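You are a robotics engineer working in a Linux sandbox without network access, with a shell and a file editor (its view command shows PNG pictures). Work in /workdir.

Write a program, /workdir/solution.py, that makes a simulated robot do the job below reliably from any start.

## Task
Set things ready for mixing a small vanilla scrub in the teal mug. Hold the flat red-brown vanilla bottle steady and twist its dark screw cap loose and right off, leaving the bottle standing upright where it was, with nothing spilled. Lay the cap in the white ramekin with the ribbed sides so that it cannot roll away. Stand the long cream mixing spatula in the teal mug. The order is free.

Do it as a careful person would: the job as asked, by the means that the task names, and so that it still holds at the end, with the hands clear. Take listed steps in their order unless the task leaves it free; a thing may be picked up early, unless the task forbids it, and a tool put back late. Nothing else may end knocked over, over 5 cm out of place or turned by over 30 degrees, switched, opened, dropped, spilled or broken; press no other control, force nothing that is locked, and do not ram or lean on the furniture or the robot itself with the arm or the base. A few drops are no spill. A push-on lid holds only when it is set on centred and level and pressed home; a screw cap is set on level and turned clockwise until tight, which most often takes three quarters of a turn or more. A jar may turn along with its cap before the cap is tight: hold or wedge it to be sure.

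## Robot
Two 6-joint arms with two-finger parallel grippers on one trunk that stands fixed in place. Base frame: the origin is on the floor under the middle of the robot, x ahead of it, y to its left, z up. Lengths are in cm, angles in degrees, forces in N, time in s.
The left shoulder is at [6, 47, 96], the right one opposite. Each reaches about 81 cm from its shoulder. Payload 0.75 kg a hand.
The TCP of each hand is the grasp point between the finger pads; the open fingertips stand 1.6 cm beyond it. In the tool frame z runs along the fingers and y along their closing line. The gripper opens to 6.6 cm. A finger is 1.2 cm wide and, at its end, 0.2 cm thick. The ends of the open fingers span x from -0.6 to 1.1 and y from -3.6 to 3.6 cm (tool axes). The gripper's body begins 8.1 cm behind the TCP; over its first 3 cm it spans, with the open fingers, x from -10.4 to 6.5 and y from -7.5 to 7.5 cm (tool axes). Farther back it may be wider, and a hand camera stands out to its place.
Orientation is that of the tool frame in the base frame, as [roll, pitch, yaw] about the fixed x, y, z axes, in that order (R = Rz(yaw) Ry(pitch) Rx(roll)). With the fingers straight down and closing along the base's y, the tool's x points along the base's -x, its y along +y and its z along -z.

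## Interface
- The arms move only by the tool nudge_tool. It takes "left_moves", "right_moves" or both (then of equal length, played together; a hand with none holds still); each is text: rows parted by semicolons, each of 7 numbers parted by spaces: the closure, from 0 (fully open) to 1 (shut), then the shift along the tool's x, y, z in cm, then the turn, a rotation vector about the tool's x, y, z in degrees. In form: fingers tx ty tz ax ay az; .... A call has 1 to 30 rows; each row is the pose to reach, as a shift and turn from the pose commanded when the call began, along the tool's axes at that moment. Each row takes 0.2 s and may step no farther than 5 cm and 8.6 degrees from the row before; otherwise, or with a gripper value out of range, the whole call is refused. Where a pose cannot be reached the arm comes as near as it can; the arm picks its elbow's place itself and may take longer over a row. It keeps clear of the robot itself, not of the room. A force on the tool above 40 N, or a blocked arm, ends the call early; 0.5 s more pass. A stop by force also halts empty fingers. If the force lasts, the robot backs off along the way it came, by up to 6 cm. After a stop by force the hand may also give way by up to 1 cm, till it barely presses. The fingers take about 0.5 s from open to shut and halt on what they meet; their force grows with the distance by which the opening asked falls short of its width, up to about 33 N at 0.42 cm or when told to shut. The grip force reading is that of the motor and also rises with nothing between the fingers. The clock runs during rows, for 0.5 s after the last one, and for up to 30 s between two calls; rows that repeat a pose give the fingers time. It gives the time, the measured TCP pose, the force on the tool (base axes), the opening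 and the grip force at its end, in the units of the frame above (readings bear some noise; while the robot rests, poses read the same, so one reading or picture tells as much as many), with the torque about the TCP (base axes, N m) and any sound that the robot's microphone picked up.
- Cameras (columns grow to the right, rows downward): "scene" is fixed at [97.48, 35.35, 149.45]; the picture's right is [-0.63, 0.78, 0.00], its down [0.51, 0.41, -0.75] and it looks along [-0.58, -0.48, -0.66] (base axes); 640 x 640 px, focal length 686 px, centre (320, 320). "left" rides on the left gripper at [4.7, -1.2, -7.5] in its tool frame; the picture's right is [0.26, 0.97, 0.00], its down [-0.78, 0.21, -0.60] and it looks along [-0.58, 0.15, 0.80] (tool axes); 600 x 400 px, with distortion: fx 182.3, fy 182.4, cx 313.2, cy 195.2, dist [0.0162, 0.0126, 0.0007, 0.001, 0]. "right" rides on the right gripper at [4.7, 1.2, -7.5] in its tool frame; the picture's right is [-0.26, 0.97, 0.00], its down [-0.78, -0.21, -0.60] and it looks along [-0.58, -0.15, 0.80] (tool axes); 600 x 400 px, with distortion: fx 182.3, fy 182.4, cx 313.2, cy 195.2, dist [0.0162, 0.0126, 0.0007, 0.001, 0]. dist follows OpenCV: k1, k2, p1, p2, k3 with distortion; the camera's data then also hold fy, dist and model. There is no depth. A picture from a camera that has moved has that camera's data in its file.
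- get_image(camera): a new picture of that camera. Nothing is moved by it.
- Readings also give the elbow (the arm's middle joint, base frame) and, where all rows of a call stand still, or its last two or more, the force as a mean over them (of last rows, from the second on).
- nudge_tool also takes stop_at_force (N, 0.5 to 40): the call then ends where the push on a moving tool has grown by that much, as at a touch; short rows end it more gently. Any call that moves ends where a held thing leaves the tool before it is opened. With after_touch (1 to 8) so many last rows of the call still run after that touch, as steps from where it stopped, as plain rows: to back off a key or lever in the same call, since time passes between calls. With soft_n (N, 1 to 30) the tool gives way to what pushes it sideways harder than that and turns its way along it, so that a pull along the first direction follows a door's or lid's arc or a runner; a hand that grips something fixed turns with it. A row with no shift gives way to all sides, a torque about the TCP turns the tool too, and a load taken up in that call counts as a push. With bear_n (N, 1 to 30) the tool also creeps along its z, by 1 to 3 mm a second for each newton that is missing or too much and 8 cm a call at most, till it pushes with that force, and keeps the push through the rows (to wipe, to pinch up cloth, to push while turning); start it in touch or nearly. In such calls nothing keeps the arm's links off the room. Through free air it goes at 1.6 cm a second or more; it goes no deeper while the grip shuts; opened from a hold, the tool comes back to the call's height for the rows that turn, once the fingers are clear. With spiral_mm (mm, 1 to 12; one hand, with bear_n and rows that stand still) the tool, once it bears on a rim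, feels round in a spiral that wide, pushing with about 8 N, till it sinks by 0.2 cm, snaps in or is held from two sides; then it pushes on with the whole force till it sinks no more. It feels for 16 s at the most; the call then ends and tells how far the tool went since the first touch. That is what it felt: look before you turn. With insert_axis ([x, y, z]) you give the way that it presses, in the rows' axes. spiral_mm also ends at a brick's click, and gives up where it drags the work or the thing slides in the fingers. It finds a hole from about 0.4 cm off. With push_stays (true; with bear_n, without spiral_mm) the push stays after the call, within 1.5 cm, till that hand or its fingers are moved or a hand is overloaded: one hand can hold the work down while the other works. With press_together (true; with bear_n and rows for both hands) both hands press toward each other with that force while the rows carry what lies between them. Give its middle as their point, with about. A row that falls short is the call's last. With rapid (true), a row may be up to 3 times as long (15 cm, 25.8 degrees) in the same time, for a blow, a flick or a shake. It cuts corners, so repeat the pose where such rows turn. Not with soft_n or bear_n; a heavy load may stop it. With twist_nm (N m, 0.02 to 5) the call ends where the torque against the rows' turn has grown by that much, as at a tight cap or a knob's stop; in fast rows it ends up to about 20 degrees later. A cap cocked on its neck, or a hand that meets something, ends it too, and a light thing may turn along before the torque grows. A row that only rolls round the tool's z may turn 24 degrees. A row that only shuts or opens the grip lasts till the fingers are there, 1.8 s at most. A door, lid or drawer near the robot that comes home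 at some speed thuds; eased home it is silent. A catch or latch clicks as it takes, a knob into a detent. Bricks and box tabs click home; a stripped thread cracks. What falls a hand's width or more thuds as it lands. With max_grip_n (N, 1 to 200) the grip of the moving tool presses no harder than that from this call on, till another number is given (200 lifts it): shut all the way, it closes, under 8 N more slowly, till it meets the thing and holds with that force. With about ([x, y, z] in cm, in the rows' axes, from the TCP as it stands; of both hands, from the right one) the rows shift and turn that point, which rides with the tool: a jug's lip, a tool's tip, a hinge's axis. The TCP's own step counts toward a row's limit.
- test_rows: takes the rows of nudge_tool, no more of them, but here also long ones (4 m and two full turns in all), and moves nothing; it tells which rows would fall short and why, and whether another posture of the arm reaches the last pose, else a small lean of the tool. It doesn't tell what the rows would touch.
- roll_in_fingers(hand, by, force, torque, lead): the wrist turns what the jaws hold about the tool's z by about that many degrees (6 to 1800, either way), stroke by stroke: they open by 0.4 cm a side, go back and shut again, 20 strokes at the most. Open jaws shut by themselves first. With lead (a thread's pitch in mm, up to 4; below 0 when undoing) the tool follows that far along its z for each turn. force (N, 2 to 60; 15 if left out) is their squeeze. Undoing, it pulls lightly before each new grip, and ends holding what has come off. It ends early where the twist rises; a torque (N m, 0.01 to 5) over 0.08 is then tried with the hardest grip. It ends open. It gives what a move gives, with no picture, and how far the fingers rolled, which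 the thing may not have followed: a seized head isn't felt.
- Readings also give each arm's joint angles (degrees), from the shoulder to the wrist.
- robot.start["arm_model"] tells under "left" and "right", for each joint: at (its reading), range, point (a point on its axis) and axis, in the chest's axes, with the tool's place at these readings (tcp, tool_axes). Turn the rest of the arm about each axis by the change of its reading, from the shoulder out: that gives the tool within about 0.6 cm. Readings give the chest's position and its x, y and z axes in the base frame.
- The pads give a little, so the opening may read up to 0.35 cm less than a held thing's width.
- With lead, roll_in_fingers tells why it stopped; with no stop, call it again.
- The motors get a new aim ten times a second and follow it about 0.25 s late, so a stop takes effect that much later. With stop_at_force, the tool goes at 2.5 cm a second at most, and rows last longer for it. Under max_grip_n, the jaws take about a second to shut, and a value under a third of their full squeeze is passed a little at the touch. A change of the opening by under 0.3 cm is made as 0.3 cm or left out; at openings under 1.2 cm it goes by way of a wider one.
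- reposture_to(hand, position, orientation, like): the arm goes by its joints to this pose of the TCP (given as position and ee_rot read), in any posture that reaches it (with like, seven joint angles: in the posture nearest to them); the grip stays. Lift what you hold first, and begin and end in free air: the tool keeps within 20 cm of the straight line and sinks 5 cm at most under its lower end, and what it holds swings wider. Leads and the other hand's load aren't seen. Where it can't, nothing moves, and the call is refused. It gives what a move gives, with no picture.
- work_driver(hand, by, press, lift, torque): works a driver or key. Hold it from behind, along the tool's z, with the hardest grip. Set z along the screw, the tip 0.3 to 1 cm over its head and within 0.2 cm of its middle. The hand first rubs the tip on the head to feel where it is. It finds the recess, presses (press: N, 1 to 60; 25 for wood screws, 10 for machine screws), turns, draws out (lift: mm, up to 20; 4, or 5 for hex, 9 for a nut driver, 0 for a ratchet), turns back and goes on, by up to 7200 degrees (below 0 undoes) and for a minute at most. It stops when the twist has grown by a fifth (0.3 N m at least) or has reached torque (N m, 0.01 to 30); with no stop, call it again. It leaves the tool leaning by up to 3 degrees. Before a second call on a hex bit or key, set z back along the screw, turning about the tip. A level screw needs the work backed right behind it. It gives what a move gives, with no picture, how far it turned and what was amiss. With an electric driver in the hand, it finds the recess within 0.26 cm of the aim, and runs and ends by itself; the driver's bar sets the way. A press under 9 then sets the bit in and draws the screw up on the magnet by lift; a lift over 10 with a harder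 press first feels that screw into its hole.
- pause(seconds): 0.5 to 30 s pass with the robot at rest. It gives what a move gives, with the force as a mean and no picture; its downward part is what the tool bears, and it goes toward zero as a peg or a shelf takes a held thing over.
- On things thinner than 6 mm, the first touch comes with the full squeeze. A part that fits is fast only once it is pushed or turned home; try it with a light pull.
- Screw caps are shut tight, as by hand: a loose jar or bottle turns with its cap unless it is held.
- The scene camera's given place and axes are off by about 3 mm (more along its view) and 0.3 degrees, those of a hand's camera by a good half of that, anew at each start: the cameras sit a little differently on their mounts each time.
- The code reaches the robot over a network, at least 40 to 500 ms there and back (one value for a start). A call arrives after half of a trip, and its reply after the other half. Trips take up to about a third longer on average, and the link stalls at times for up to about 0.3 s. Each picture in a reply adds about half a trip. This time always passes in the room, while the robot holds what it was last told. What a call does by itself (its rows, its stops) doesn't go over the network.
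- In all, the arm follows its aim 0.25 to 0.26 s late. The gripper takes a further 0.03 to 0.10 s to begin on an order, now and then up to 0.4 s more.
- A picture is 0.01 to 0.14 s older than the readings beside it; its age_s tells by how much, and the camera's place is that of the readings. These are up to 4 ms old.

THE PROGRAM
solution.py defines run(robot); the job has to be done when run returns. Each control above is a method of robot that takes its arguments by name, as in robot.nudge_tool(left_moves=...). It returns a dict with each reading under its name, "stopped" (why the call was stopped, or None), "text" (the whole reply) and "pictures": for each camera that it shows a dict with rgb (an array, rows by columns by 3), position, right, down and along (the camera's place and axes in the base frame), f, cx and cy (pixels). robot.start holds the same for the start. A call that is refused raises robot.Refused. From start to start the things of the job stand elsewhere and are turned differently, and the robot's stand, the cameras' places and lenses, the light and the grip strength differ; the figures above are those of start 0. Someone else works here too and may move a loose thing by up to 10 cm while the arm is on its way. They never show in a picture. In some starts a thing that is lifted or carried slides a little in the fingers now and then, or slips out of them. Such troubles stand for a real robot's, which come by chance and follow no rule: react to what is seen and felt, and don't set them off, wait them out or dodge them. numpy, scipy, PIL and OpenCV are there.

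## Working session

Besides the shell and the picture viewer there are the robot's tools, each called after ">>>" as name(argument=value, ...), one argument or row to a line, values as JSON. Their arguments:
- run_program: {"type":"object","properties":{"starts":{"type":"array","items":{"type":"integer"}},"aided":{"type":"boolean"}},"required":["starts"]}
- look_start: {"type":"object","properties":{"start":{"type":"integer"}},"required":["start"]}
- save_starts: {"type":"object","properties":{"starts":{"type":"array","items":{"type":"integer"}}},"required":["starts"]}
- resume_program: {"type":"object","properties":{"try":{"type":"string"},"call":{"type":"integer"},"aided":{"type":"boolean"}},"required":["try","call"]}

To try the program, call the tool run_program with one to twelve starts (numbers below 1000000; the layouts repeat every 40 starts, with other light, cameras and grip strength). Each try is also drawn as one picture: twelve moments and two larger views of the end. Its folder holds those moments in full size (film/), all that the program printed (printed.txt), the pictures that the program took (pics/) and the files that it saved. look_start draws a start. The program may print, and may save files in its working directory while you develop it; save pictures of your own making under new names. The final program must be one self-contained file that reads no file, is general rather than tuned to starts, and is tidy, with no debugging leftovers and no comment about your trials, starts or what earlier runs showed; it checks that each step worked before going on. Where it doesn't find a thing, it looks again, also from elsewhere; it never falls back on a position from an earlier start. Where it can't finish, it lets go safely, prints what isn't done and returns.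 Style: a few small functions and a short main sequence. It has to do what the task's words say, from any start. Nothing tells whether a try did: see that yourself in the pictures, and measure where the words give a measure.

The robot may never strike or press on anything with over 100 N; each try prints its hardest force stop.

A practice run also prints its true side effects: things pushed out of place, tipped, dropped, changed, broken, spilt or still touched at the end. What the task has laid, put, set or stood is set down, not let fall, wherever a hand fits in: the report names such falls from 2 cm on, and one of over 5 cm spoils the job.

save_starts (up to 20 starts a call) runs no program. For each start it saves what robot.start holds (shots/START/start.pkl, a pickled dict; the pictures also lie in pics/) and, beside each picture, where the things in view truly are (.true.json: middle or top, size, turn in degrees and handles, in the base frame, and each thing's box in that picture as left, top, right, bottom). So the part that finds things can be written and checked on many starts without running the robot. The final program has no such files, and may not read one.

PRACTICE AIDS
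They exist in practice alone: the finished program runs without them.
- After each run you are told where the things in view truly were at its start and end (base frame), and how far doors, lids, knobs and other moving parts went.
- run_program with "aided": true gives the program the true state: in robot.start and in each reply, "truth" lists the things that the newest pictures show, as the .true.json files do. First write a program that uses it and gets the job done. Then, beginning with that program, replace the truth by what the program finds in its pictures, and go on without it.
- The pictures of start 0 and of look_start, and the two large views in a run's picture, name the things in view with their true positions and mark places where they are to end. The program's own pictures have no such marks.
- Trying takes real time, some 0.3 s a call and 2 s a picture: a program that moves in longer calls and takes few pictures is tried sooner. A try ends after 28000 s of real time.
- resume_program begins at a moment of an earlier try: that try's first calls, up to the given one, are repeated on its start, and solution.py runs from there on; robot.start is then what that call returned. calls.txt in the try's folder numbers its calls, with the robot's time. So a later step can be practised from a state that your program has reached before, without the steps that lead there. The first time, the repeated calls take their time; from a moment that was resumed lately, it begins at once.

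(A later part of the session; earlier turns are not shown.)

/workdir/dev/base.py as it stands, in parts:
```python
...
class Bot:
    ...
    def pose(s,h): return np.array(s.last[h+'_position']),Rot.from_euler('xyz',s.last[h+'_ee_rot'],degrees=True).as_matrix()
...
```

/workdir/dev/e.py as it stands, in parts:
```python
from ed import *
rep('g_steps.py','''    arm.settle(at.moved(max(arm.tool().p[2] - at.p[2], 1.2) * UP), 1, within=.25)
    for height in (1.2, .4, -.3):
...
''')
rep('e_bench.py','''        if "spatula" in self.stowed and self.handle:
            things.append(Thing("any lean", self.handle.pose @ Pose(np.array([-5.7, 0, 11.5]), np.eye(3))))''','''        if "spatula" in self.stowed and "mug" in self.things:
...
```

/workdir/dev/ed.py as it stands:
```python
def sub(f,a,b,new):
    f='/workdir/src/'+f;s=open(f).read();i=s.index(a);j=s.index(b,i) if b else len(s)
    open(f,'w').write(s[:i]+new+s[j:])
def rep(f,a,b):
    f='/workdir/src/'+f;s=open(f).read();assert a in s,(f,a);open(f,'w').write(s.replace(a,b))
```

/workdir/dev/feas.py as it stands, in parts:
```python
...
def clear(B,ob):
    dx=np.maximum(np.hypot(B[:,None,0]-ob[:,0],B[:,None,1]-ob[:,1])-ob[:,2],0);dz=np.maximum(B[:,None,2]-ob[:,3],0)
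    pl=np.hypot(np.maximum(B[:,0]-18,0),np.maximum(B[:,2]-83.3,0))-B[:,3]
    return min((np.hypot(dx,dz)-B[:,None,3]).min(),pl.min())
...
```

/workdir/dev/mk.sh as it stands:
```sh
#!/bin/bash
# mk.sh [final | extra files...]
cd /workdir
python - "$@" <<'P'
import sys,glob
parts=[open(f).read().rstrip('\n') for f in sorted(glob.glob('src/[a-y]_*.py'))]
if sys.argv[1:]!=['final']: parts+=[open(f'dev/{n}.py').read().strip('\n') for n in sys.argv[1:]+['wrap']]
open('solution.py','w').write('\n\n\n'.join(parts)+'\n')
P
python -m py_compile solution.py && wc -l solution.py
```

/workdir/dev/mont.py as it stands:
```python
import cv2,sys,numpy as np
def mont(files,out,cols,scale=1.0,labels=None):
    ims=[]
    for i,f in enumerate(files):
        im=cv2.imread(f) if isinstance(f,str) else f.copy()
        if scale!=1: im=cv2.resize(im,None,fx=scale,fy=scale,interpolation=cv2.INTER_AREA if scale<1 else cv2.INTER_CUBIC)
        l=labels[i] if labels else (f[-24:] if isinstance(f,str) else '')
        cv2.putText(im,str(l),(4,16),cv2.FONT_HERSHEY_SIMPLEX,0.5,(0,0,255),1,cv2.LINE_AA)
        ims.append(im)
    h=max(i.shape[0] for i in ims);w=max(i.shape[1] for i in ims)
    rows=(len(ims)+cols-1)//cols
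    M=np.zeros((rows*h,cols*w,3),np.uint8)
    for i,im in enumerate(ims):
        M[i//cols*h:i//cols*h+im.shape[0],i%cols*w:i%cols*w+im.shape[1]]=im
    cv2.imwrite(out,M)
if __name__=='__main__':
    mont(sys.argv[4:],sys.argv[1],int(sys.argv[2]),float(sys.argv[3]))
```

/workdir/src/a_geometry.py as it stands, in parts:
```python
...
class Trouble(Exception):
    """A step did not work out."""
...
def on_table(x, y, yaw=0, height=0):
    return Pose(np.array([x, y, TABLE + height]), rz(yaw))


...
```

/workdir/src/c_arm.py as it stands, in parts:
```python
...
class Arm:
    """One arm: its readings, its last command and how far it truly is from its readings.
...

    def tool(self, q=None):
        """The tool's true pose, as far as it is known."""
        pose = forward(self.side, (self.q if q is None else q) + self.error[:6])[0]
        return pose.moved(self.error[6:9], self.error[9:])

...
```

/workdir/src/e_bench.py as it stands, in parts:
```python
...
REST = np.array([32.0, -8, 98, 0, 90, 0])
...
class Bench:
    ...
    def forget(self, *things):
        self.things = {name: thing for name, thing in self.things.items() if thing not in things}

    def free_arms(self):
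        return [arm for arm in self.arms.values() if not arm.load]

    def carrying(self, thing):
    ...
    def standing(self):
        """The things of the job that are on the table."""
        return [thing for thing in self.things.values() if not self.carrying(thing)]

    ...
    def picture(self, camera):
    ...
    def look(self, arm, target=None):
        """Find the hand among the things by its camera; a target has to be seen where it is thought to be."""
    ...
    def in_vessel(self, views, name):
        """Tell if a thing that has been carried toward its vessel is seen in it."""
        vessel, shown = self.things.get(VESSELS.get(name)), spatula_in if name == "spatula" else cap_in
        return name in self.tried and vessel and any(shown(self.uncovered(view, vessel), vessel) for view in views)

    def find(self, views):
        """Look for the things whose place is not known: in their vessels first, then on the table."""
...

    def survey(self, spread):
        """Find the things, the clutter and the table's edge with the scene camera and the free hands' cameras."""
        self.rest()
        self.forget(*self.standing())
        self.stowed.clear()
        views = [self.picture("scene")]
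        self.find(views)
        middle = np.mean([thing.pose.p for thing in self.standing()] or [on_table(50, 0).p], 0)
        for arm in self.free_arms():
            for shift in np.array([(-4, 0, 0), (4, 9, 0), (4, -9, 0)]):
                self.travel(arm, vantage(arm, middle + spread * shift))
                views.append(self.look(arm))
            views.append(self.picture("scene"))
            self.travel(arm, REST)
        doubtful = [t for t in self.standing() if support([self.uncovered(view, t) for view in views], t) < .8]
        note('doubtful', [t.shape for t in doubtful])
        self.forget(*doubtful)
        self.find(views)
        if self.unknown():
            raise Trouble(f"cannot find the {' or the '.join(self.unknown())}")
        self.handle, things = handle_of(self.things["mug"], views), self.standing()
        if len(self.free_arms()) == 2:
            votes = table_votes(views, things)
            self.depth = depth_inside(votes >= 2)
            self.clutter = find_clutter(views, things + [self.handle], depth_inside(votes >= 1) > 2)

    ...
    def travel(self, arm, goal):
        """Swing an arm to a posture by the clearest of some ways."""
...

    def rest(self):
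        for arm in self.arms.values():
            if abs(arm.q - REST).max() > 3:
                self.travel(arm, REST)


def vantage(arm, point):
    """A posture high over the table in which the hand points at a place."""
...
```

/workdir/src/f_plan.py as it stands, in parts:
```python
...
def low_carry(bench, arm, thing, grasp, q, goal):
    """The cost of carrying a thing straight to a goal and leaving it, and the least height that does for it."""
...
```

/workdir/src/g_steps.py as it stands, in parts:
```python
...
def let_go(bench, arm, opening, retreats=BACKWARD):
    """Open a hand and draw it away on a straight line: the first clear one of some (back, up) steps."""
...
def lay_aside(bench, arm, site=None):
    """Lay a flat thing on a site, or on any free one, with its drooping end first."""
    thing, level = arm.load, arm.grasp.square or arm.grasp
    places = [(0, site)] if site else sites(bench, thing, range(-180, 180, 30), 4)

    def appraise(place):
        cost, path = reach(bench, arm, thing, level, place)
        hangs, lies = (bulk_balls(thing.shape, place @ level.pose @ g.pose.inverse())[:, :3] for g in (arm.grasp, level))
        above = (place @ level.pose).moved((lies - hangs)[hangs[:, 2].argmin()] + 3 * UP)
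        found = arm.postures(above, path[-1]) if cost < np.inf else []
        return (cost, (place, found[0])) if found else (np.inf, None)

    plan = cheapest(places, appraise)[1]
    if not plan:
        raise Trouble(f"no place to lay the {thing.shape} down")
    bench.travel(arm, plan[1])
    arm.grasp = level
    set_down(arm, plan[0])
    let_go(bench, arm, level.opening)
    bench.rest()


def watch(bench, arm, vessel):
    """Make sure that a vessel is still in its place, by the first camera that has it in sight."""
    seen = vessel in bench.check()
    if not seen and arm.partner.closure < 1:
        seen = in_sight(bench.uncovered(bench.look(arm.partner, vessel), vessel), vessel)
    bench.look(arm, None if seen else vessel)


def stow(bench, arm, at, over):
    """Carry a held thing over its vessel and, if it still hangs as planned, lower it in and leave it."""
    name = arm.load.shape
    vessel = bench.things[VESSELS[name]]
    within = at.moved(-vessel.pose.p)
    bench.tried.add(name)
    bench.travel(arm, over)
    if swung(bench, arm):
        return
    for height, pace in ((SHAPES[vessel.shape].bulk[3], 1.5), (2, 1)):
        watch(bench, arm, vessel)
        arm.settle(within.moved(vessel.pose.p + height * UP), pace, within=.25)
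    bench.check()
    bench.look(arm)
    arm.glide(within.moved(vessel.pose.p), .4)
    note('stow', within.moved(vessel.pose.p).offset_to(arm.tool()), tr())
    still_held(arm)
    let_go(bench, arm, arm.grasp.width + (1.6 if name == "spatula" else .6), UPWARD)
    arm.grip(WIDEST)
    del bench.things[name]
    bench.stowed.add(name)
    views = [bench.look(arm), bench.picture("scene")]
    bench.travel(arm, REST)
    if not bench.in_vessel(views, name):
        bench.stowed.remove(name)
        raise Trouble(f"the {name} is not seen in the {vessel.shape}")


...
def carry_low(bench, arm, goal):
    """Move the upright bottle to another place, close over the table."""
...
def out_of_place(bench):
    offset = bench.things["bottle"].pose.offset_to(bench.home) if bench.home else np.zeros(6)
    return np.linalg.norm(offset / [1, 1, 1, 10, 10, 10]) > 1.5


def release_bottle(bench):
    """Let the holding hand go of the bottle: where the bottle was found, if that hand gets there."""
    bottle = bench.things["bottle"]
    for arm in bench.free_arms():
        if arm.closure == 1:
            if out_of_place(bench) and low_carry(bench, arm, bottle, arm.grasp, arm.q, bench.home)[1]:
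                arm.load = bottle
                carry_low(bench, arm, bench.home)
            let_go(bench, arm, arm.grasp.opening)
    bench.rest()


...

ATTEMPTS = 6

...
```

```bash
cd /workdir; cat src/f_plan.py; cat dev/wrap.py; cat dev/ed.py
```

```text
# ---------------------------------------------------------------- choosing grasps and places

APPROACH, STROKE, LEAST_TURN = 7.0, 50.0, 270.0
ON_TABLE = {TABLE_TOP: 9}
AWKWARD = 45


@dataclass(frozen=True, eq=False)
class Grasp:
    """The tool's pose in a thing's frame, the thing's width there, how far the hand opens, and a cost.

    The hand may then go on to a second pose: to turn the cap, or to draw round a thing that it
    meets askew. Such a thing ends in a square grasp as the fingers shut.
    """
    pose: Pose
    width: float
    opening: float
    cost: float
    then: Pose = None
    square: "Grasp" = None


def grasp_at(point, heading, tilt, roll, *rest):
    return Grasp(Pose(np.array(point, float), aim(heading, tilt, roll)), *rest)


def body_grasp(heading, tilt, roll, height, short):
    """The bottle by its flat faces or, less firmly, by its narrow sides."""
    faces = heading % 180 == 0
    point = rz(heading) @ [-short * (1.3 if faces else .5), 0, height]
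    return grasp_at(point, heading, tilt, roll, *((2.5, 5.5, 0) if faces else (4.6, WIDEST, 12)))


def neck_grasp(heading, tilt, roll, *rest):
    return grasp_at((0, 0, 10.3 - tilt / 120), heading, tilt, roll, 2.2, 4.5, *rest)


def flat_grasp(x, heading, tilt, roll, *rest):
    """A low thing, with the fingertips on the table."""
    tips = np.array([(edge, 0, 1.6) for edge in (-.6, .7)]) @ aim(0, tilt, roll).T
    return grasp_at([x, 0, 0] + rz(heading) @ [-tips[:, 0].mean(), 0, -tips[:, 2].min()], heading, tilt, roll, *rest)


def twist_grasp(heading, tilt, roll):
    grasp = neck_grasp(heading, tilt, roll, tilt / 8)
    return replace(grasp, then=grasp.pose.moved(0, STROKE * UP))


def spatula_grasp(x, heading, tilt, roll):
    return flat_grasp(x, heading, tilt, roll, 1.2, 3.6, tilt / 15 + 2 * abs(x + 4))


def skew_grasp(x, heading, tilt, roll, skew, draw):
    """The spatula met askew. It is drawn round its blade by some angle or, with none, turns in the fingers."""
    square, pivot = spatula_grasp(x, heading, tilt, roll), np.array([8 if draw else x, 0, 0])
    turn = rz(np.sign(skew) * draw or skew)
    return Grasp(flat_grasp(x, heading + skew, tilt, roll, 0, 0, 0).pose, 1.2, 3.6 + abs(skew) / 40,
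                 square.cost + abs(skew) + draw / 3, Pose(pivot - turn @ pivot, turn) @ square.pose, square)


def bearings(step, *tilts):
    """Headings, tilts and rolls of a hand that points down or slants, with its closing line level."""
    return [(heading, tilt, roll) for heading in range(0, 360, step) for tilt in tilts for roll in (0, 180)
            if tilt or not roll]


HOLDS = [body_grasp(*way, height, 1) for tilt, height in ((52, 3.6), (60, 4), (68, 4.6), (75, 5.5), (80, 6.1))
         for way in bearings(90, tilt)]
TWISTS = [twist_grasp(*way) for way in bearings(20, 0, 20, 35, 48)]
CARRIES = [body_grasp(*way, 5.5, 0) for way in bearings(90, 0, 25, 50)]
NECK_CARRIES = [neck_grasp(*way, 25) for way in bearings(30, 0, 25, 45, 65)]
GRASPS = {
    "cap": [flat_grasp(0, *way, 2.1, 4.5, way[1] / 5) for way in bearings(30, 0, 20, 40)],
    "spatula": [spatula_grasp(x, *way) for x in (2, -1, -2.5, -4, -5.5, -7) for way in bearings(180, 0, 20, 30, 40, 55)]}
SKEWS = [skew_grasp(x, *way, skew, draw) for x in (-1, -4, -5.5) for way in bearings(180, 20, 30, 40, 55)
         for skew in (-50, -35, -18, 18, 35, 50) for draw in (0, 15, 25, 36)]
SPATULA_RIM = np.array([(x, side * (.85 + x / 50), 0) for x in np.linspace(-8.6, 8.6, 18) for side in (-1, 1)])


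def strain(path):
    """The cost of coming near a stretched elbow, a straight wrist or the end of the shoulder's range."""
    elbow, wrist, lean = path[:, 2].min(), abs(path[:, 4]).min(), path[:, 1].max()
    return np.clip([50 - elbow, 40 - elbow, 28 - wrist, lean - 62], 0, None) ** 2 @ [.05, .3, .1, .4]


def crowding(gap):
    return 60 * np.exp(-1.3 * gap) + 150 * max(.6 - gap, 0) if gap > .2 else np.inf


def stretch(bench, arm, poses, starts=None, **situation):
    """The cost of a run of the tool through poses, and its postures; inf if it cannot be done."""
    paths = [arm.trace(poses, q) for q in (arm.postures(poses[0]) if starts is None else starts)]
    paths = [np.array(path) for path in paths if path and in_range(path, 3) and min(abs(q[4]) for q in path) > 12]
    if not paths:
        return np.inf, None
    path = min(paths, key=lambda path: strain(path) + .02 * abs(path[:, [3, 5]]).max(0).sum())
    return strain(path) + crowding(bench.rooms(arm, path, **situation).min()), path


def reach(bench, arm, thing, grasp, pose=None):
    """The cost of coming up to a thing, or of leaving it, and the postures on the way."""
    pose = pose or thing.pose
    at = pose @ grasp.pose
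    if np.linalg.norm(at.back(HAND).p - shoulder(arm.side)) > UPPER_ARM + FOREARM:
        return np.inf, None
    poses = [at.back(share * APPROACH) for share in (1, .5, 0)]
    if grasp.then:
        poses += at.toward(pose @ grasp.then, (.5, 1)) + [(pose @ grasp.then).moved(4 * UP)]
    cost, path = stretch(bench, arm, poses, opening=grasp.opening, leeway=ON_TABLE, gone=thing)
    if grasp.square and cost < np.inf:
        swept = pose.toward(pose @ grasp.then @ grasp.square.pose.inverse(), np.linspace(.2, 1, 5))
        cost += crowding(gaps(bench.round_about(thing), [step.place(SPATULA_RIM) for step in swept]).min())
    return cost + grasp.cost + 12 * bench.setbacks[grasp], path


def ranked(options):
    return sorted((option for option in options if option[0] < np.inf), key=lambda option: option[0])


def cheapest(options, appraise, usual=0):
    """The least total cost and its plan, of options (cost, ...) that appraise turns into (extra cost, plan).

    Options that could only win with less than the usual extra cost are passed over.
    """
    best = np.inf, None
    for cost, *option in ranked(options):
        if cost + usual >= best[0]:
            break
        extra, plan = appraise(*option)
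        if cost + extra < best[0]:
            best = cost + extra, plan
    return best


def picks(bench, thing, grasps, pose=None, arms=None):
    """All ways to take a thing as (cost, arm, grasp, postures), the best first."""
    ways = [(arm, grasp, *reach(bench, arm, thing, grasp, pose))
            for arm in arms or bench.free_arms() for grasp in grasps]
    return ranked((cost, arm, grasp, path) for arm, grasp, cost, path in ways)


def sites(bench, thing, turns, spacing):
    """Free places on the table for a thing as (cost of the way there, pose)."""
    cells = GRID[::spacing, ::spacing][bench.depth[::spacing, ::spacing] > 3]
    others, found = bench.round_about(thing), []
    for turn in turns:
        axes = rz(bearing(thing.pose.R[:, 0]) + turn)
        points = cells[:, None] + bulk_balls(thing.shape, Pose(np.zeros(3), axes))[:, :3]
        depth = ndimage.map_coordinates(bench.depth, np.moveaxis(points - GRID[0, 0], -1, 0)[:2], order=1)
        free = (depth.min(1) > 3) & (gaps(others, points, True).min(1) > 3)
        found += [(np.linalg.norm((cell - thing.pose.p)[:2]) + abs(turn) / 12, Pose(cell, axes)) for cell in cells[free]]
    return found


def low_carry(bench, arm, thing, grasp, q, goal):
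    """The cost of carrying a thing straight to a goal and leaving it, and the least height that does for it."""
    leaving = reach(bench, arm, thing, grasp, goal)[0] - grasp.cost
    offset = thing.pose.offset_to(goal)
    shares = np.linspace(0, 1, int(max(np.linalg.norm(offset[:3]) / 3, np.linalg.norm(offset[3:]) / 15)) + 2)
    for lift in (1.5, 6.5, 12) if leaving < np.inf else ():
        poses = [pose.moved(lift * UP) @ grasp.pose for pose in thing.pose.toward(goal, shares)]
        cost = stretch(bench, arm, poses + [goal @ grasp.pose], [q], opening=grasp.width, gone=thing,
                       leeway=ON_TABLE, load=(thing.shape, grasp.pose.inverse()))[0]
        if cost < np.inf:
            return (cost + leaving) / 2 + 5 * (lift - 1.5), lift
    return np.inf, None


def bottle_picks(bench, bottle):
    """The best ways to take the bottle for carrying; a loosened cap is no hold."""
    loosened = bench.unscrewed and bottle.shape == "capped"
    return picks(bench, bottle, CARRIES + ([] if loosened else NECK_CARRIES))


def carrier(bench, thing, options, goal):
    """Of some ways to take a thing, the best for carrying it to a goal."""
    return cheapest(options, lambda arm, grasp, path: (
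        low_carry(bench, arm, thing, grasp, path[-1], goal)[0], (arm, grasp)))


def twister(twists, holder, holder_balls, margin=0):
    """Of some ways to turn the cap, the best for the other hand beside the holding one."""
    def appraise(arm, grasp, path):
        swept = arm.balls(np.r_[path, (path[1:] + path[:-1]) / 2], grasp.opening)
        return crowding(apart(swept, holder_balls) - margin), (arm, grasp, path)
    return cheapest([twist for twist in twists if twist[1] is not holder], appraise)


def plan_uncapping(bench, bottle):
    """Who takes the bottle how, where to, and if that hand can go on to hold it for the twist."""
    holds, carries = picks(bench, bottle, HOLDS), bottle_picks(bench, bottle)[:8]

    @functools.cache
    def twists_at(x, y):
        return picks(bench, bottle, TWISTS, on_table(x, y))

    def appraise(site):
        def team(holder, grasp, path):
            cost = twister(twists_at(*site.p[:2]), holder, holder.balls(path[-1], grasp.width), .3)[0]
            if site is bottle.pose or cost == np.inf:
                return cost, (holder, grasp, site, True)
            same = [(cost / 2, *way) for cost, *way in holds if way[0] is holder and way[1] is grasp]
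            extra, way = carrier(bench, bottle, same, site)
            if extra > 40:
                extra, way = min((extra, way), carrier(bench, bottle, [(40 + c / 2, *w) for c, *w in carries], site),
                                 key=lambda option: option[0])
            return cost + extra, way and (*way, site, way[1] is grasp)
        return cheapest(picks(bench, bottle, HOLDS, site), team)

    elsewhere = [(35 + 3 * cost, site) for cost, site in sites(bench, bottle, range(-60, 91, 30), 3)]
    cost, plan = cheapest([(0, bottle.pose), *elsewhere], appraise, 30)
    note('plan_uncapping %.1f' % cost, plan and (plan[0].side, plan[1].width, np.degrees(np.arccos(-plan[1].pose.R[2, 2])).round(), bottle.pose.offset_to(plan[2])[[0, 1, 5]].round(), plan[3]))
    if not plan:
        raise Trouble("no way to hold the bottle and turn its cap")
    return plan


def plan_making_way(bench, thing):
    """Who takes the bottle how and where to, so that a hand gets at a thing."""
    bottle, trial = bench.things["bottle"], copy.copy(bench)
    carries = bottle_picks(bench, bottle)[:8]

    def ease(**changes):
        trial.things = {**bench.things, **changes}
        return min([cost for cost, *_ in stowing_picks(trial, thing)], default=np.inf)

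    def appraise(site):
        cost, way = carrier(bench, bottle, carries, site)
        return (cost + ease(bottle=Thing(bottle.shape, site)), (*way, site)) if way else (np.inf, None)

    least = ease(bottle=None)
    places = sites(bench, bottle, [0], 3) if least < np.inf else []
    plan = cheapest([(3 * cost, site) for cost, site in places], appraise, least)[1]
    note('plan_making_way', least, plan and bottle.pose.offset_to(plan[2]))
    if not plan:
        raise Trouble(f"no way to bring the {thing.shape} to its place")
    return plan


def in_mug(mug, grasp):
    """Tool poses, with their costs, in which the spatula's blade is on the mug's floor."""
    for heading, lean in itertools.product(range(0, 360, 20), (-24, -10, 10, 24)):
        axes = rz(heading) @ ry(90 - lean)
        tip = mug.pose.p + rz(heading) @ [lean / 17, 0, 1.1]
        yield 6 - abs(lean) / 4, Pose(tip - axes @ [8.7, 0, .2], axes) @ grasp


def in_ramekin(ramekin, grasp):
    """Tool poses, with their costs, in which the cap is just over the ramekin's floor."""
    cap = grasp.inverse()
    for way, (beyond, height) in itertools.product(bearings(30, 0, 20, 35, 48), ((0, 2.3), (1.2, 2.3), (1.2, 3.1))):
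        axes, middle = aim(*way), ramekin.pose.p + rz(way[0]) @ [beyond, 0, height]
        slant = np.degrees(np.arccos(min(abs((axes @ cap.R)[2, 2]), 1)))
        yield slant / 5 + 2 * beyond + 10 * (height - 2.3), Pose(middle - axes @ cap.place([0, 0, .75]), axes)


def stowing(bench, arm, thing, grasp):
    """The cost of lowering a held thing into its vessel and leaving it; the tool's goal and the posture over it."""
    vessel, goals = bench.things[VESSELS[thing.shape]], in_mug if thing.shape == "spatula" else in_ramekin
    rise = SHAPES[vessel.shape].bulk[3] + 1

    def appraise(at):
        poses = [at.moved(share * rise * UP) for share in (1, .5, 0)]
        poses += [at.back(APPROACH / 2), at.back(APPROACH)] if thing.shape == "spatula" else []
        cost, path = stretch(bench, arm, poses, opening=2.8, leeway={**ON_TABLE, vessel: .6}, gone=thing)
        return cost, cost < np.inf and (at, path[0])
    return cheapest(goals(vessel, grasp), appraise)


def relay(bench, thing, options):
    """Of some ways to hold a thing, one for laying it where a hand can take it on to its vessel, and that place.

    The thing may be rolled a little to one side as it is let go.
    """
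    onward = []
    for arm in bench.arms.values():
        costs = {grasp: stowing(bench, arm, thing, grasp.pose)[0] for grasp in GRASPS[thing.shape] if grasp.cost < 9}
        after_regrasp = min(costs.values()) + 2 * AWKWARD
        onward += [(min(costs.get(grasp, np.inf), after_regrasp), arm, grasp) for grasp in GRASPS[thing.shape]]

    def appraise(site):
        second = cheapest(onward, lambda arm, grasp: (reach(bench, arm, thing, grasp, site)[0], None))[0]
        ways = [(cost + abs(roll) / 2, arm, grasp, site @ Pose(abs(roll) / 80 * UP, spin([roll, 0., 0.])))
                for cost, arm, grasp, _ in options for roll in (0, -22, 22) if second < np.inf]
        first, plan = cheapest(ways, lambda arm, grasp, pose: (
            reach(bench, arm, thing, grasp.square or grasp, pose)[0], (arm, grasp, pose)))
        return first + second, plan
    return cheapest([(2 * cost, site) for cost, site in sites(bench, thing, range(-180, 180, 30), 4)], appraise)


def stowing_picks(bench, thing):
    """The ways to take the cap or the spatula; askew only where no square way is easy."""
    found = picks(bench, thing, GRASPS[thing.shape])
    if thing.shape == "spatula" and not (found and found[0][0] < 25):
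        return ranked(found + picks(bench, thing, SKEWS))
    return found


def plan_stowing(bench, thing):
    """Who takes a thing how, to carry it to its vessel or to where a hand can take it on."""
    here = stowing_picks(bench, thing)
    cost, plan = cheapest(here, lambda arm, grasp, _: (
        stowing(bench, arm, thing, (grasp.square or grasp).pose)[0], (arm, grasp, None)))
    if here and cost > here[0][0] + AWKWARD:
        extra, other = relay(bench, thing, here[:10])
        cost, plan = (extra, other) if extra < cost else (cost, plan)
    note('plan_stowing %.1f' % cost, thing.shape, plan and (plan[0].side, plan[1].pose.p[0].round(), np.degrees(np.arccos(-plan[1].pose.R[2, 2])).round(), plan[1].square and (bearing(plan[1].pose.R[:, 1]).round() % 180 - 90, np.linalg.norm(plan[1].then.p - plan[1].pose.p).round()), plan[2] and thing.pose.offset_to(plan[2])[[0, 1, 5]].round()))
    return plan and plan[:2]


import sys, pickle as _pickle, traceback as _tb, time as _time
_run = run
class _Dog(BaseException): pass
class _Proxy:
    def __init__(s, robot):
        s._r = robot; s.start = robot.start; s.Refused = robot.Refused; s.log = [('start', {}, robot.start)]
    def __getattr__(s, name):
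        f = getattr(s._r, name)
        def g(**k):
            _flush()
            try: o = f(**k)
            except s.Refused as e:
                s.log.append((name, k, {'refused': str(e)})); note('REFUSED', name, e); raise
            s.log.append((name, k, o))
            if o.get('stopped'): note('STOPPED', name, o['stopped'])
            return o
        return g
_P = None
def note(*a):
    with open('notes.txt', 'a') as f: print('[%d]' % (len(_P.log) - 1), *a, file=f)
def run(robot):
    global _P
    np.set_printoptions(precision=2, suppress=True, linewidth=200)
    _P = _Proxy(robot); t = _time.process_time()
    import signal
    def _dog(*a): raise _Dog()
    signal.signal(signal.SIGPROF, _dog); signal.setitimer(signal.ITIMER_PROF, 420, 5)
    signal.signal(signal.SIGALRM, _dog); signal.setitimer(signal.ITIMER_REAL, 1800, 5)
    try: _run(_P)
    except (Exception, _Dog): note(_tb.format_exc()); print(_tb.format_exc()[-500:])
    finally:
        signal.setitimer(signal.ITIMER_PROF, 0); signal.setitimer(signal.ITIMER_REAL, 0)
        _flush()
        note('cpu %.0f' % (_time.process_time() - t))
        _pickle.dump(_P.log, open('log.pkl', 'wb')); _pickle.dump(_snaps, open('snaps.pkl', 'wb'))
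def _overlay(v, things, tag):
    im = v.rgb[..., ::-1].astype(np.uint8).copy()
    cs, _ = cv2.findContours(v.hidden, cv2.RETR_LIST, cv2.CHAIN_APPROX_SIMPLE); cv2.drawContours(im, cs, -1, (255, 100, 0), 1)
    for t in things:
        try:
            for u in v.project(t.pose.place(outline(v, t, 90)[0])): cv2.circle(im, tuple(int(x) for x in np.rint(u)), 0, (0, 0, 255), -1)
        except Exception: pass
    cv2.imwrite('ov_%03d_%s.jpg' % (tag, v.name), im, [cv2.IMWRITE_JPEG_QUALITY, 95])
_picture = Bench.picture
_pending = []
def _flush():
    for b, v, tag in _pending: _overlay(v, list(b.things.values()) + b.clutter, tag)
    _pending.clear()
def _pic(s, camera):
    v = _picture(s, camera); _snap(s); _pending.append((s, v, len(_P.log) - 1)); return v
Bench.picture = _pic
def tr():
    for n, k, o in _P.log[::-1]:
        if 'truth' in o:
            T = {t['name']: t for t in o['truth']}
            return ' '.join('%s %s %s' % (n[8:11], T[n].get('centre'), T[n].get('yaw')) for n in ('vanilla extract bottle', 'vanilla cap', 'mixing spatula') if n in T)
    return ''
_snaps = {}
def _snap(b):
    T = lambda t: t and (t.shape, t.pose.p.copy(), t.pose.R.copy())
    f = sys._getframe(2); tg = f.f_locals.get('target')
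    _snaps[len(_P.log) - 1] = dict(
        who=f.f_code.co_name, target=next((n for n, t in b.things.items() if t is tg), None), things={n: T(t) for n, t in b.things.items()},
        stowed=list(b.stowed), clutter=[T(t) for t in b.clutter], handle=T(b.handle), depth=b.depth, shapes=dict(b.shapes), tried=set(b.tried),
        arms={s: dict(error=a.error, doubt=a.doubt, q=a.q, opening=a.opening, closure=a.closure, command=a.command, load=next((n for n, t in b.things.items() if t is a.load), None),
                      grasp=a.grasp and (a.grasp.pose.p, a.grasp.pose.R, a.grasp.width, a.grasp.opening)) for s, a in b.arms.items()})
def sub(f,a,b,new):
    f='/workdir/src/'+f;s=open(f).read();i=s.index(a);j=s.index(b,i) if b else len(s)
    open(f,'w').write(s[:i]+new+s[j:])
def rep(f,a,b):
    f='/workdir/src/'+f;s=open(f).read();assert a in s,(f,a);open(f,'w').write(s.replace(a,b))
```

```bash
cd /workdir/runs; ls -d 027*; for s in 67 73 74 70; do echo == $s; grep -n -E "stow|let_go|_in |TROUBLE" 027_start$s/notes.txt | cut -c1-160; done
```

```text
027_start63
027_start66
027_start67
027_start70
027_start71
027_start73
027_start74
027_start77
027_start78
== 67
33:[50] let_go [2.44 3.37 4.04 5.19 6.01]
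72:[116] put_in 17.3 inf None
91:[127] stow [-0.09  0.05 -0.13 -0.02  0.2   0.29] ext [44.8, 1.2, 81.1] 83.0 cap [32.0, 3.1, 78.3] -173.0 pat [52.1, 16.8, 76.2] 45.0
92:[129] let_go [2.01 3.57 3.95 5.04 8.98]
95:[135] cap_in right 0.078480646
96:[137] let_go [1.18 3.6  3.45 4.2  6.04]
112:[163] let_go [2.31 3.27 3.93 5.09 5.96]
114:[166] plan_stowing 4.3 spatula ('left', np.float64(-5.0), np.float64(40.0), None, None)
130:[182] put_in 0.8 inf None
145:[197] stow [0.01 0.06 0.03 0.23 0.12 0.01] ext [56.9, 8.5, 81.1] 144.0 cap [32.3, 2.9, 77.5] -175.0 pat [39.7, -4.8, 85.0] -79.0
146:[199] let_go [ 3.51  5.43  4.53  3.38 10.02]
149:[206] spatula_in left 0.4323817
150:[206] spatula_in scene 0.15462634
151:[206] TROUBLE the spatula is not seen in the mug
152:[209] spatula_in scene 0.109453104
153:[209] cap_in scene 0.118367195
169:[233] spatula_in scene 0.11361442
170:[233] spatula_in left 0.11754248
171:[233] spatula_in left 0.13842338
172:[233] spatula_in left 0.3277372
173:[233] spatula_in scene 0.14216124
174:[233] spatula_in right 0.86024886
== 73
56:[94] let_go [1.59 3.69 3.49 4.26 6.13]
58:[98] put_in 17.3 inf None
75:[109] stow [-0.05 -0.04  0.   -0.13 -0.01 -0.09] ext [46.5, 16.1, 81.1] 70.0 cap [32.8, 1.2, 78.7] 170.0 pat [56.5, 8.4, 76.2] -43.0
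76:[111] let_go [2.02 3.59 3.96 5.05 9.04]
79:[117] cap_in left 0.11744928
80:[117] plan_stowing 73.4 spatula ('left', np.float64(1.0), np.float64(20.0), None, array([-1., -0., 30.]))
90:[124] TROUBLE the spatula is no longer where it was
91:[127] let_go [0.24 0.97 1.77 2.76 3.55]
93:[132] cap_in scene 0.030425683
109:[156] cap_in scene 0.030520216
110:[156] cap_in left 0.11336428
111:[156] plan_stowing 23.5 spatula ('left', np.float64(-3.0), np.float64(20.0), None, None)
127:[171] put_in 10.4 inf None
142:[188] stow [ 0.05  0.01 -0.01  0.02  0.01  0.04] ext [46.5, 16.1, 81.1] 70.0 cap [32.3, 1.6, 77.5] 168.0 pat [54.4, -11.7, 85.9] -75.0
143:[190] let_go [ 2.9   7.82  3.74  3.37 10.85]
146:[197] spatula_in left 0.36305845
147:[197] spatula_in scene 0.5419744
148:[197] TROUBLE the spatula is not seen in the mug
149:[200] spatula_in scene 0.75135195
150:[200] cap_in scene 0.02891983
166:[224] cap_in scene 0.029063087
167:[224] cap_in left 0.10593343
== 74
56:[99] let_go [1.97 4.84 4.36 5.13 8.42]
58:[103] put_in 17.3 inf None
75:[114] stow [ 0.1  -0.1   0.17 -0.13 -0.18  0.19] ext [52.1, 5.5, 81.1] -18.0 cap [36.2, 1.3, 78.4] -36.0 pat [52.1, 16.8, 76.2] 45.0
76:[116] let_go [2.06 3.64 4.   5.1  9.27]
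79:[122] cap_in left 0.1379959
80:[122] plan_stowing 53.2 spatula ('left', np.float64(-3.0), np.float64(0.0), None, array([-4., -4., -0.]))
96:[139] put_in inf 50.6 [40. 13. 76.]
99:[147] let_go [0.72 1.56 2.23 3.61 4.95]
101:[150] plan_stowing 12.7 spatula ('right', np.float64(-6.0), np.float64(40.0), None, None)
117:[166] put_in 0.1 inf None
132:[181] stow [ 0.04 -0.03  0.13 -0.13 -0.31 -0.2 ] ext [52.1, 5.5, 81.1] -18.0 cap [36.2, 2.1, 77.5] -44.0 pat [59.8, -18.1, 85.5] 60.0
133:[183] let_go [2.49 4.04 3.98 3.36 9.22]
136:[190] spatula_in right 0.1834405
137:[190] spatula_in scene 0.47997224
138:[190] TROUBLE the spatula is not seen in the mug
139:[193] spatula_in scene 0.53207755
140:[193] cap_in scene 0.10124922
156:[217] spatula_in scene 0.5109888
157:[217] spatula_in left 0
158:[217] spatula_in left 0
159:[217] spatula_in left 0
160:[217] spatula_in scene 0.50571316
161:[217] spatula_in right 0.88977975
== 70
56:[94] let_go [1.6  3.63 3.36 4.08 6.04]
58:[98] put_in 22.2 inf None
75:[110] stow [ 0.05  0.14  0.37  0.53  0.37 -0.18] ext [33.0, 4.3, 81.1] 46.0 cap [24.1, 9.5, 78.8] 141.0 pat [42.3, 0.9, 76.2] 97.0
76:[112] let_go [2.01 3.56 3.96 5.12 8.92]
79:[119] cap_in right 0.028523266
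80:[119] cap_in scene 0.009433091
81:[119] TROUBLE the cap is not seen in the ramekin
82:[122] cap_in scene 0.009826839
98:[146] cap_in scene 0.012442559
99:[146] cap_in left 0.12545425
100:[146] plan_stowing 12.2 spatula ('right', np.float64(-8.0), np.float64(40.0), None, None)
118:[163] put_in 0.0 inf None
133:[178] stow [-0.08 -0.08  0.13 -0.17 -0.05  0.05] ext [33.0, 4.3, 81.1] 46.0 cap [24.1, 9.5, 77.5] 142.0 pat [32.4, -5.1, 85.8] -99.0
134:[180] let_go [0.9  2.16 2.6  3.35 6.2 ]
137:[186] spatula_in right 0.76299185
```

```bash
cd /workdir/dev; cat sm.py; ls ../runs/027_start67/ | grep ov_ | tail -22; python sm.py 3 1 027_67:200,201,209,213,216,219,224,227,230
```

```text
import sys,glob,cv2
from mont import mont
# sm.py cols scale RUN:idx,idx ...
ims=[];lab=[]
for a in sys.argv[3:]:
    r,ks=a.split(':');r=r.replace('_','_start');rn=glob.glob('/workdir/runs/'+r)[0]
    for k in ks.split(','):
        im=cv2.imread(glob.glob(rn+'/ov_%03d_*'%int(k))[0])
        ims.append(cv2.resize(im,(400,400),interpolation=cv2.INTER_AREA) if im.shape[0]==640 and len(sys.argv[2])<4 else im);lab.append(r[9:]+' '+k)
mont(ims,'/workdir/dev/z.png',int(sys.argv[1]),float(sys.argv[2]),lab)
ov_182_right.jpg
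ov_186_scene.jpg
ov_187_left.jpg
ov_188_right.jpg
ov_189_scene.jpg
ov_190_left.jpg
ov_192_scene.jpg
ov_193_left.jpg
ov_195_scene.jpg
ov_196_left.jpg
ov_202_left.jpg
ov_203_scene.jpg
ov_209_scene.jpg
ov_212_left.jpg
ov_215_left.jpg
ov_218_left.jpg
ov_219_scene.jpg
ov_224_right.jpg
ov_227_right.jpg
ov_230_right.jpg
ov_231_scene.jpg
ov_234_scene.jpgTraceback (most recent call last):
  File "/workdir/dev/sm.py", line 8, in <module>
    im=cv2.imread(glob.glob(rn+'/ov_%03d_*'%int(k))[0])
                  ~~~~~~~~~~~~~~~~~~~~~~~~~~~~~~~~~^^^
IndexError: list index out of range
```

```bash
cd /workdir/dev; python sm.py 3 1 027_67:202,203,209,212,215,218,224,227,230
```

```text
(no output)
```

View /workdir/dev/z.png

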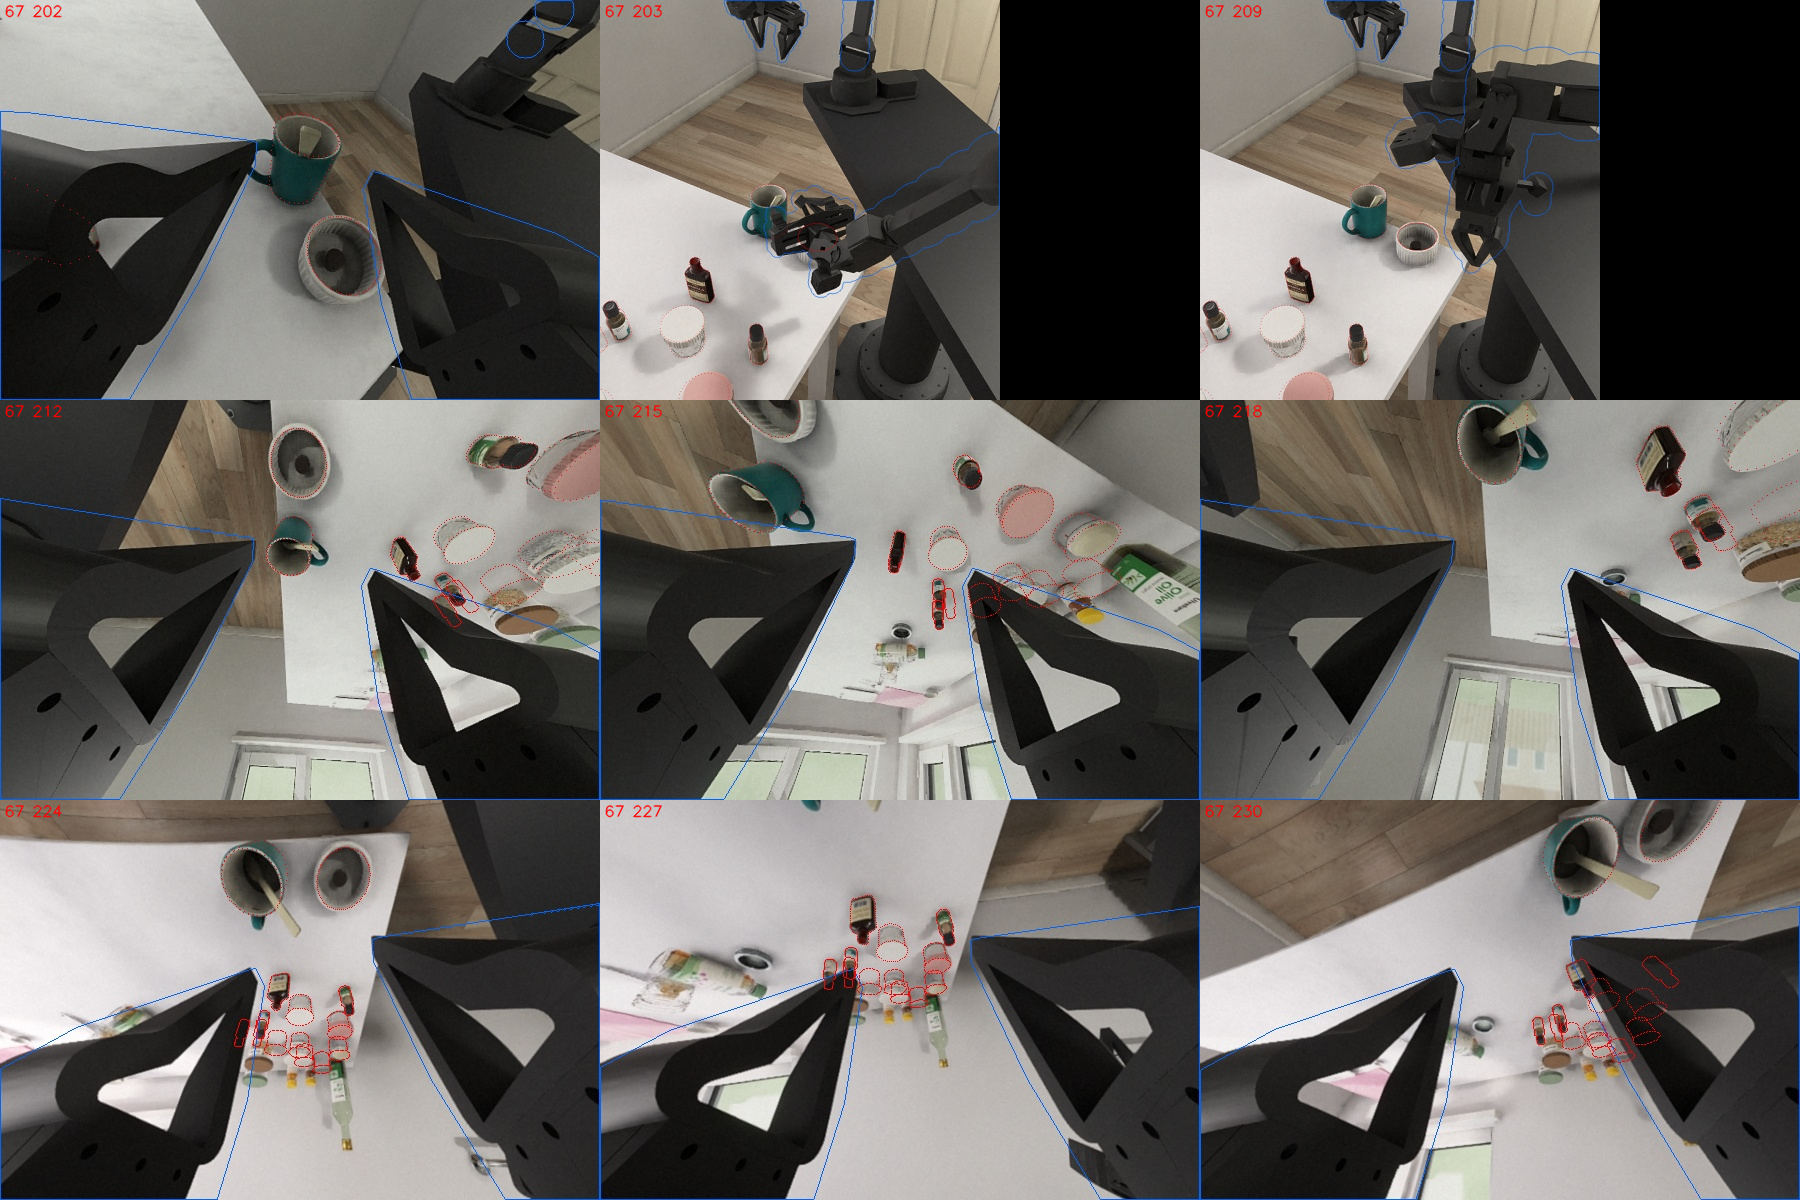

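```bash
cd /workdir/runs; grep -v -E "missing\?|check |swing|look |stroke|turned" 027_start77/notes.txt | cut -c1-200; cat 027_start77/printed.txt
```

```text
[29] doubtful []
[29] plan_uncapping 45.9 ('right', 4.6, np.float64(75.0), array([0., 0., 0.]), True)
[44] at [-0.17 -0.02 -0.26 -0.23  0.19  0.33]
[45] took capped 4.54 [-0.13  0.04 -0.07 -0.06  0.09  0.33] ext [42.8, 13.8, 81.2] 150.0 cap [42.8, 13.8, 85.8] 150.0 pat [46.6, 29.9, 76.2] -60.0
[85] pull 0.00 [-0.19  0.21  0.44] 2.21 ext [42.7, 14.4, 81.6] 150.0 cap [42.8, 14.4, 86.6] 89.0 pat [46.6, 29.9, 76.2] -60.0
[92] pull 0.08 [-0.22  0.19  0.25] 2.21 ext [42.9, 14.1, 81.4] 150.0 cap [42.9, 14.1, 86.4] 138.0 pat [46.6, 29.9, 76.2] -60.0
[100] pull 1.24 [-0.07  0.1   1.24] 2.21 ext [43.4, 13.7, 81.1] 149.0 cap [43.4, 13.9, 87.4] -172.0 pat [46.6, 29.9, 76.2] -60.0
[106] let_go [1.62 4.98 4.24 4.94 8.07]
[109] put_in 12.0 inf None
[120] stow [ 0.16  0.02 -0.09  0.2  -0.11  0.2 ] ext [43.4, 13.6, 81.1] 149.0 cap [32.6, 18.2, 78.3] 28.0 pat [46.6, 29.9, 76.2] -60.0
[122] let_go [1.88 3.39 3.81 4.86 8.8 ]
[128] cap_in left 0.12573501
[128] plan_stowing 17.7 spatula ('left', np.float64(-8.0), np.float64(40.0), None, None)
[141] touch 0.6 -0.41921383420556424 [-17.9, 6.8, 18.2]
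[142] STOPPED nudge_tool stopped in row 3 (left hand): the force on the tool passed its limit at 40 N (the readings are from after the stop); the commanded pose is now the measured one
[142] at [-0.09  0.11 -0.43 -0.13 -0.73 -0.63]
[143] took spatula 1.29 [-0.1   0.07 -0.44 -0.04 -0.73 -0.69] ext [43.4, 13.6, 81.1] 149.0 cap [32.5, 18.2, 77.5] 28.0 pat [46.6, 29.9, 76.3] -61.0
[144] STOPPED nudge_tool stopped in row 5 (left hand): the held thing left the tool; the commanded pose is now the measured one
[144] TROUBLE the left arm was stopped: stopped in row 5 (left hand): the held thing left the tool; the commanded pose is now the measured one
[148] let_go [0.29 1.37 1.98 2.88 4.21]
[153] cap_in scene 0.09009361
[177] doubtful []
[177] plan_stowing 16.8 spatula ('left', np.float64(-8.0), np.float64(40.0), None, None)
[187] STOPPED nudge_tool stopped in row 4 (left hand): the force on the tool passed its limit at 41 N (the readings are from after the stop); the commanded pose is now the measured one
[187] at [-0.12  0.35  0.1   0.19 -0.4  -0.43]
[188] took spatula 1.34 [-0.04  0.36  0.08  0.18 -0.37  0.25] ext [43.4, 13.6, 81.1] 149.0 cap [32.5, 18.2, 77.5] 28.0 pat [46.7, 30.3, 76.3] -59.0
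[192] hanging [0. 0.] 0.00 [2440. -169.  -48.] [2440. -169.  -48.]
[192] put_in 0.7 inf None
[198] hanging [0. 0.] 0.00 [1590. 1307.  232.] [1590. 1307.  232.]
[208] stow [-0.06  0.04 -0.21  0.32 -0.14 -0.15] ext [43.4, 13.6, 81.1] 149.0 cap [32.5, 18.2, 77.5] 28.0 pat [63.5, 12.3, 85.5] 22.0
[210] let_go [1.53 2.94 3.21 3.26 7.73]
[216] spatula_in left 0.2284627
[216] spatula_in scene 0.86358315
[228] at [-0.01  0.12 -0.01  0.17  0.23 -0.49]
[229] took bottle 4.54 [ 0.1   0.02  0.17 -0.03  0.   -0.09] ext [43.4, 13.7, 81.2] 149.0 cap [32.5, 18.2, 77.5] 28.0 pat [63.5, 12.6, 83.8] 20.0
[229] TROUBLE no clear way to carry the bottle
[234] set [ 0.15 -0.15  0.13 -0.22 -0.49  0.01] 4.54 ext [43.6, 13.5, 81.1] 149.0 cap [32.5, 18.2, 77.5] 28.0 pat [63.5, 12.6, 83.8] 20.0
[237] let_go [ 5.86  6.7   6.88  9.47 10.13]
[242] spatula_in scene 0.8516643
[242] cap_in scene 0.08403823
[266] doubtful []
[278] at [ 0.   -0.09 -0.06 -0.04  0.3  -0.03]
[279] took bottle 4.54 [ 0.08 -0.13  0.08 -0.16  0.1  -0.12] ext [43.6, 13.4, 81.1] 149.0 cap [32.5, 18.2, 77.5] 28.0 pat [63.5, 12.6, 83.8] 20.0
[280] TROUBLE the left arm cannot reach where it should go
[285] set [ 0.    0.02 -0.    0.01 -0.04  0.05] 4.54 ext [43.6, 13.5, 81.1] 149.0 cap [32.5, 18.2, 77.5] 28.0 pat [63.5, 12.6, 83.8] 20.0
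[288] let_go [ 3.97  6.84  6.49  7.69 10.23]
[294] spatula_in scene 0.8424227
[294] cap_in scene 0.082763195
[318] doubtful []
[319] cpu 41
Trouble: the left arm was stopped: stopped in row 5 (left hand): the held thing left the tool; the commanded pose is now the measured one
Trouble: no clear way to carry the bottle
Trouble: the left arm cannot reach where it should go
Done.
```

```bash
cd /workdir/dev; cat > e1.py <<'E'
from ed import *
rep('e_bench.py','''        return [arm for arm in self.arms.values() if not arm.load]
''','''        return [arm for arm in self.arms.values() if arm.closure < 1]
''')
sub('e_bench.py','    def survey(self, spread):','        doubtful = [t for t','''    def tour(self, point, spread=1):
        """Views of a place from each free hand in turn; the arms move on only as more views are asked for."""
        for arm in self.free_arms():
            for shift in np.array([(-4, 0, 0), (4, 9, 0), (4, -9, 0)]):
                self.travel(arm, vantage(arm, point + spread * shift))
                yield self.look(arm)
            yield self.picture("scene")
            self.rest()

    def survey(self, spread):
        """Find the things, the clutter and the table's edge with the scene camera and the free hands' cameras."""
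        self.rest()
        self.forget(*self.standing())
        self.stowed.clear()
        views = [self.picture("scene")]
        self.find(views)
        views += self.tour(np.mean([thing.pose.p for thing in self.standing()] or [on_table(50, 0).p], 0), spread)
''')
rep('e_bench.py','''    def rest(self):
        for arm in self.arms.values():
            if abs(arm.q - REST).max() > 3:
''','''    def rest(self):
        for arm in self.arms.values():
            if not arm.steadies() and abs(arm.q - REST).max() > 3:
''')
rep('c_arm.py','''    def tool(self, q=None):''','''    def steadies(self):
        """Tell if the hand is shut on something that stands on the table."""
        return self.closure == 1 and not self.load

    def tool(self, q=None):''')
rep('g_steps.py','''    views = [bench.look(arm), bench.picture("scene")]
    bench.travel(arm, REST)
    if not bench.in_vessel(views, name):
        bench.stowed.remove(name)
        raise Trouble(f"the {name} is not seen in the {vessel.shape}")
''','''    views = [bench.look(arm)]
    bench.rest()
    views.append(bench.picture("scene"))
    if not bench.in_vessel(itertools.chain(views, bench.tour(vessel.pose.p)), name):
        bench.stowed.remove(name)
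        raise Trouble(f"the {name} is not seen in the {vessel.shape}")
    bench.rest()
''')
rep('g_steps.py','''    if not seen and arm.partner.closure < 1:''','''    if not seen and arm.partner in bench.free_arms():''')
rep('g_steps.py','''        bench.travel(arm, REST)
        release_bottle(bench)''','''        bench.rest()
        release_bottle(bench)''')
rep('g_steps.py','''[1, 1, 1, 10, 10, 10]) > 1.5''','''[1, 1, 1, 9, 9, 9]) > 2''')
rep('g_steps.py','''    for arm in bench.free_arms():
        if arm.closure == 1:
            if out_of_place(bench) and low_carry(bench, arm, bottle, arm.grasp, arm.q, bench.home)[1]:
                arm.load = bottle
                carry_low(bench, arm, bench.home)
            let_go(bench, arm, arm.grasp.opening)
''','''    for arm in filter(Arm.steadies, bench.arms.values()):
        if out_of_place(bench) and low_carry(bench, arm, bottle, arm.grasp, arm.q, bench.home)[1]:
            arm.load = bottle
            carry_low(bench, arm, bench.home)
        let_go(bench, arm, arm.grasp.opening)
''')
rep('g_steps.py','ATTEMPTS = 6','ATTEMPTS = 8')
E
python e1.py; cd ..; grep -n "closure" src/*.py; bash dev/mk.sh
```

```text
src/c_arm.py:24:        self.closure, self.load, self.grasp, self.partner = 0.0, None, None, None
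src/c_arm.py:44:        return self.closure == 1 and not self.load
src/c_arm.py:86:        rows = [(self.closure, *step.p, *turn_of(step.R)) for step in steps]
src/c_arm.py:140:        self.closure = float(np.clip(1 - opening / WIDEST, 0, 1))
src/e_bench.py:30:        return [arm for arm in self.arms.values() if arm.closure < 1]
1749 solution.py
```

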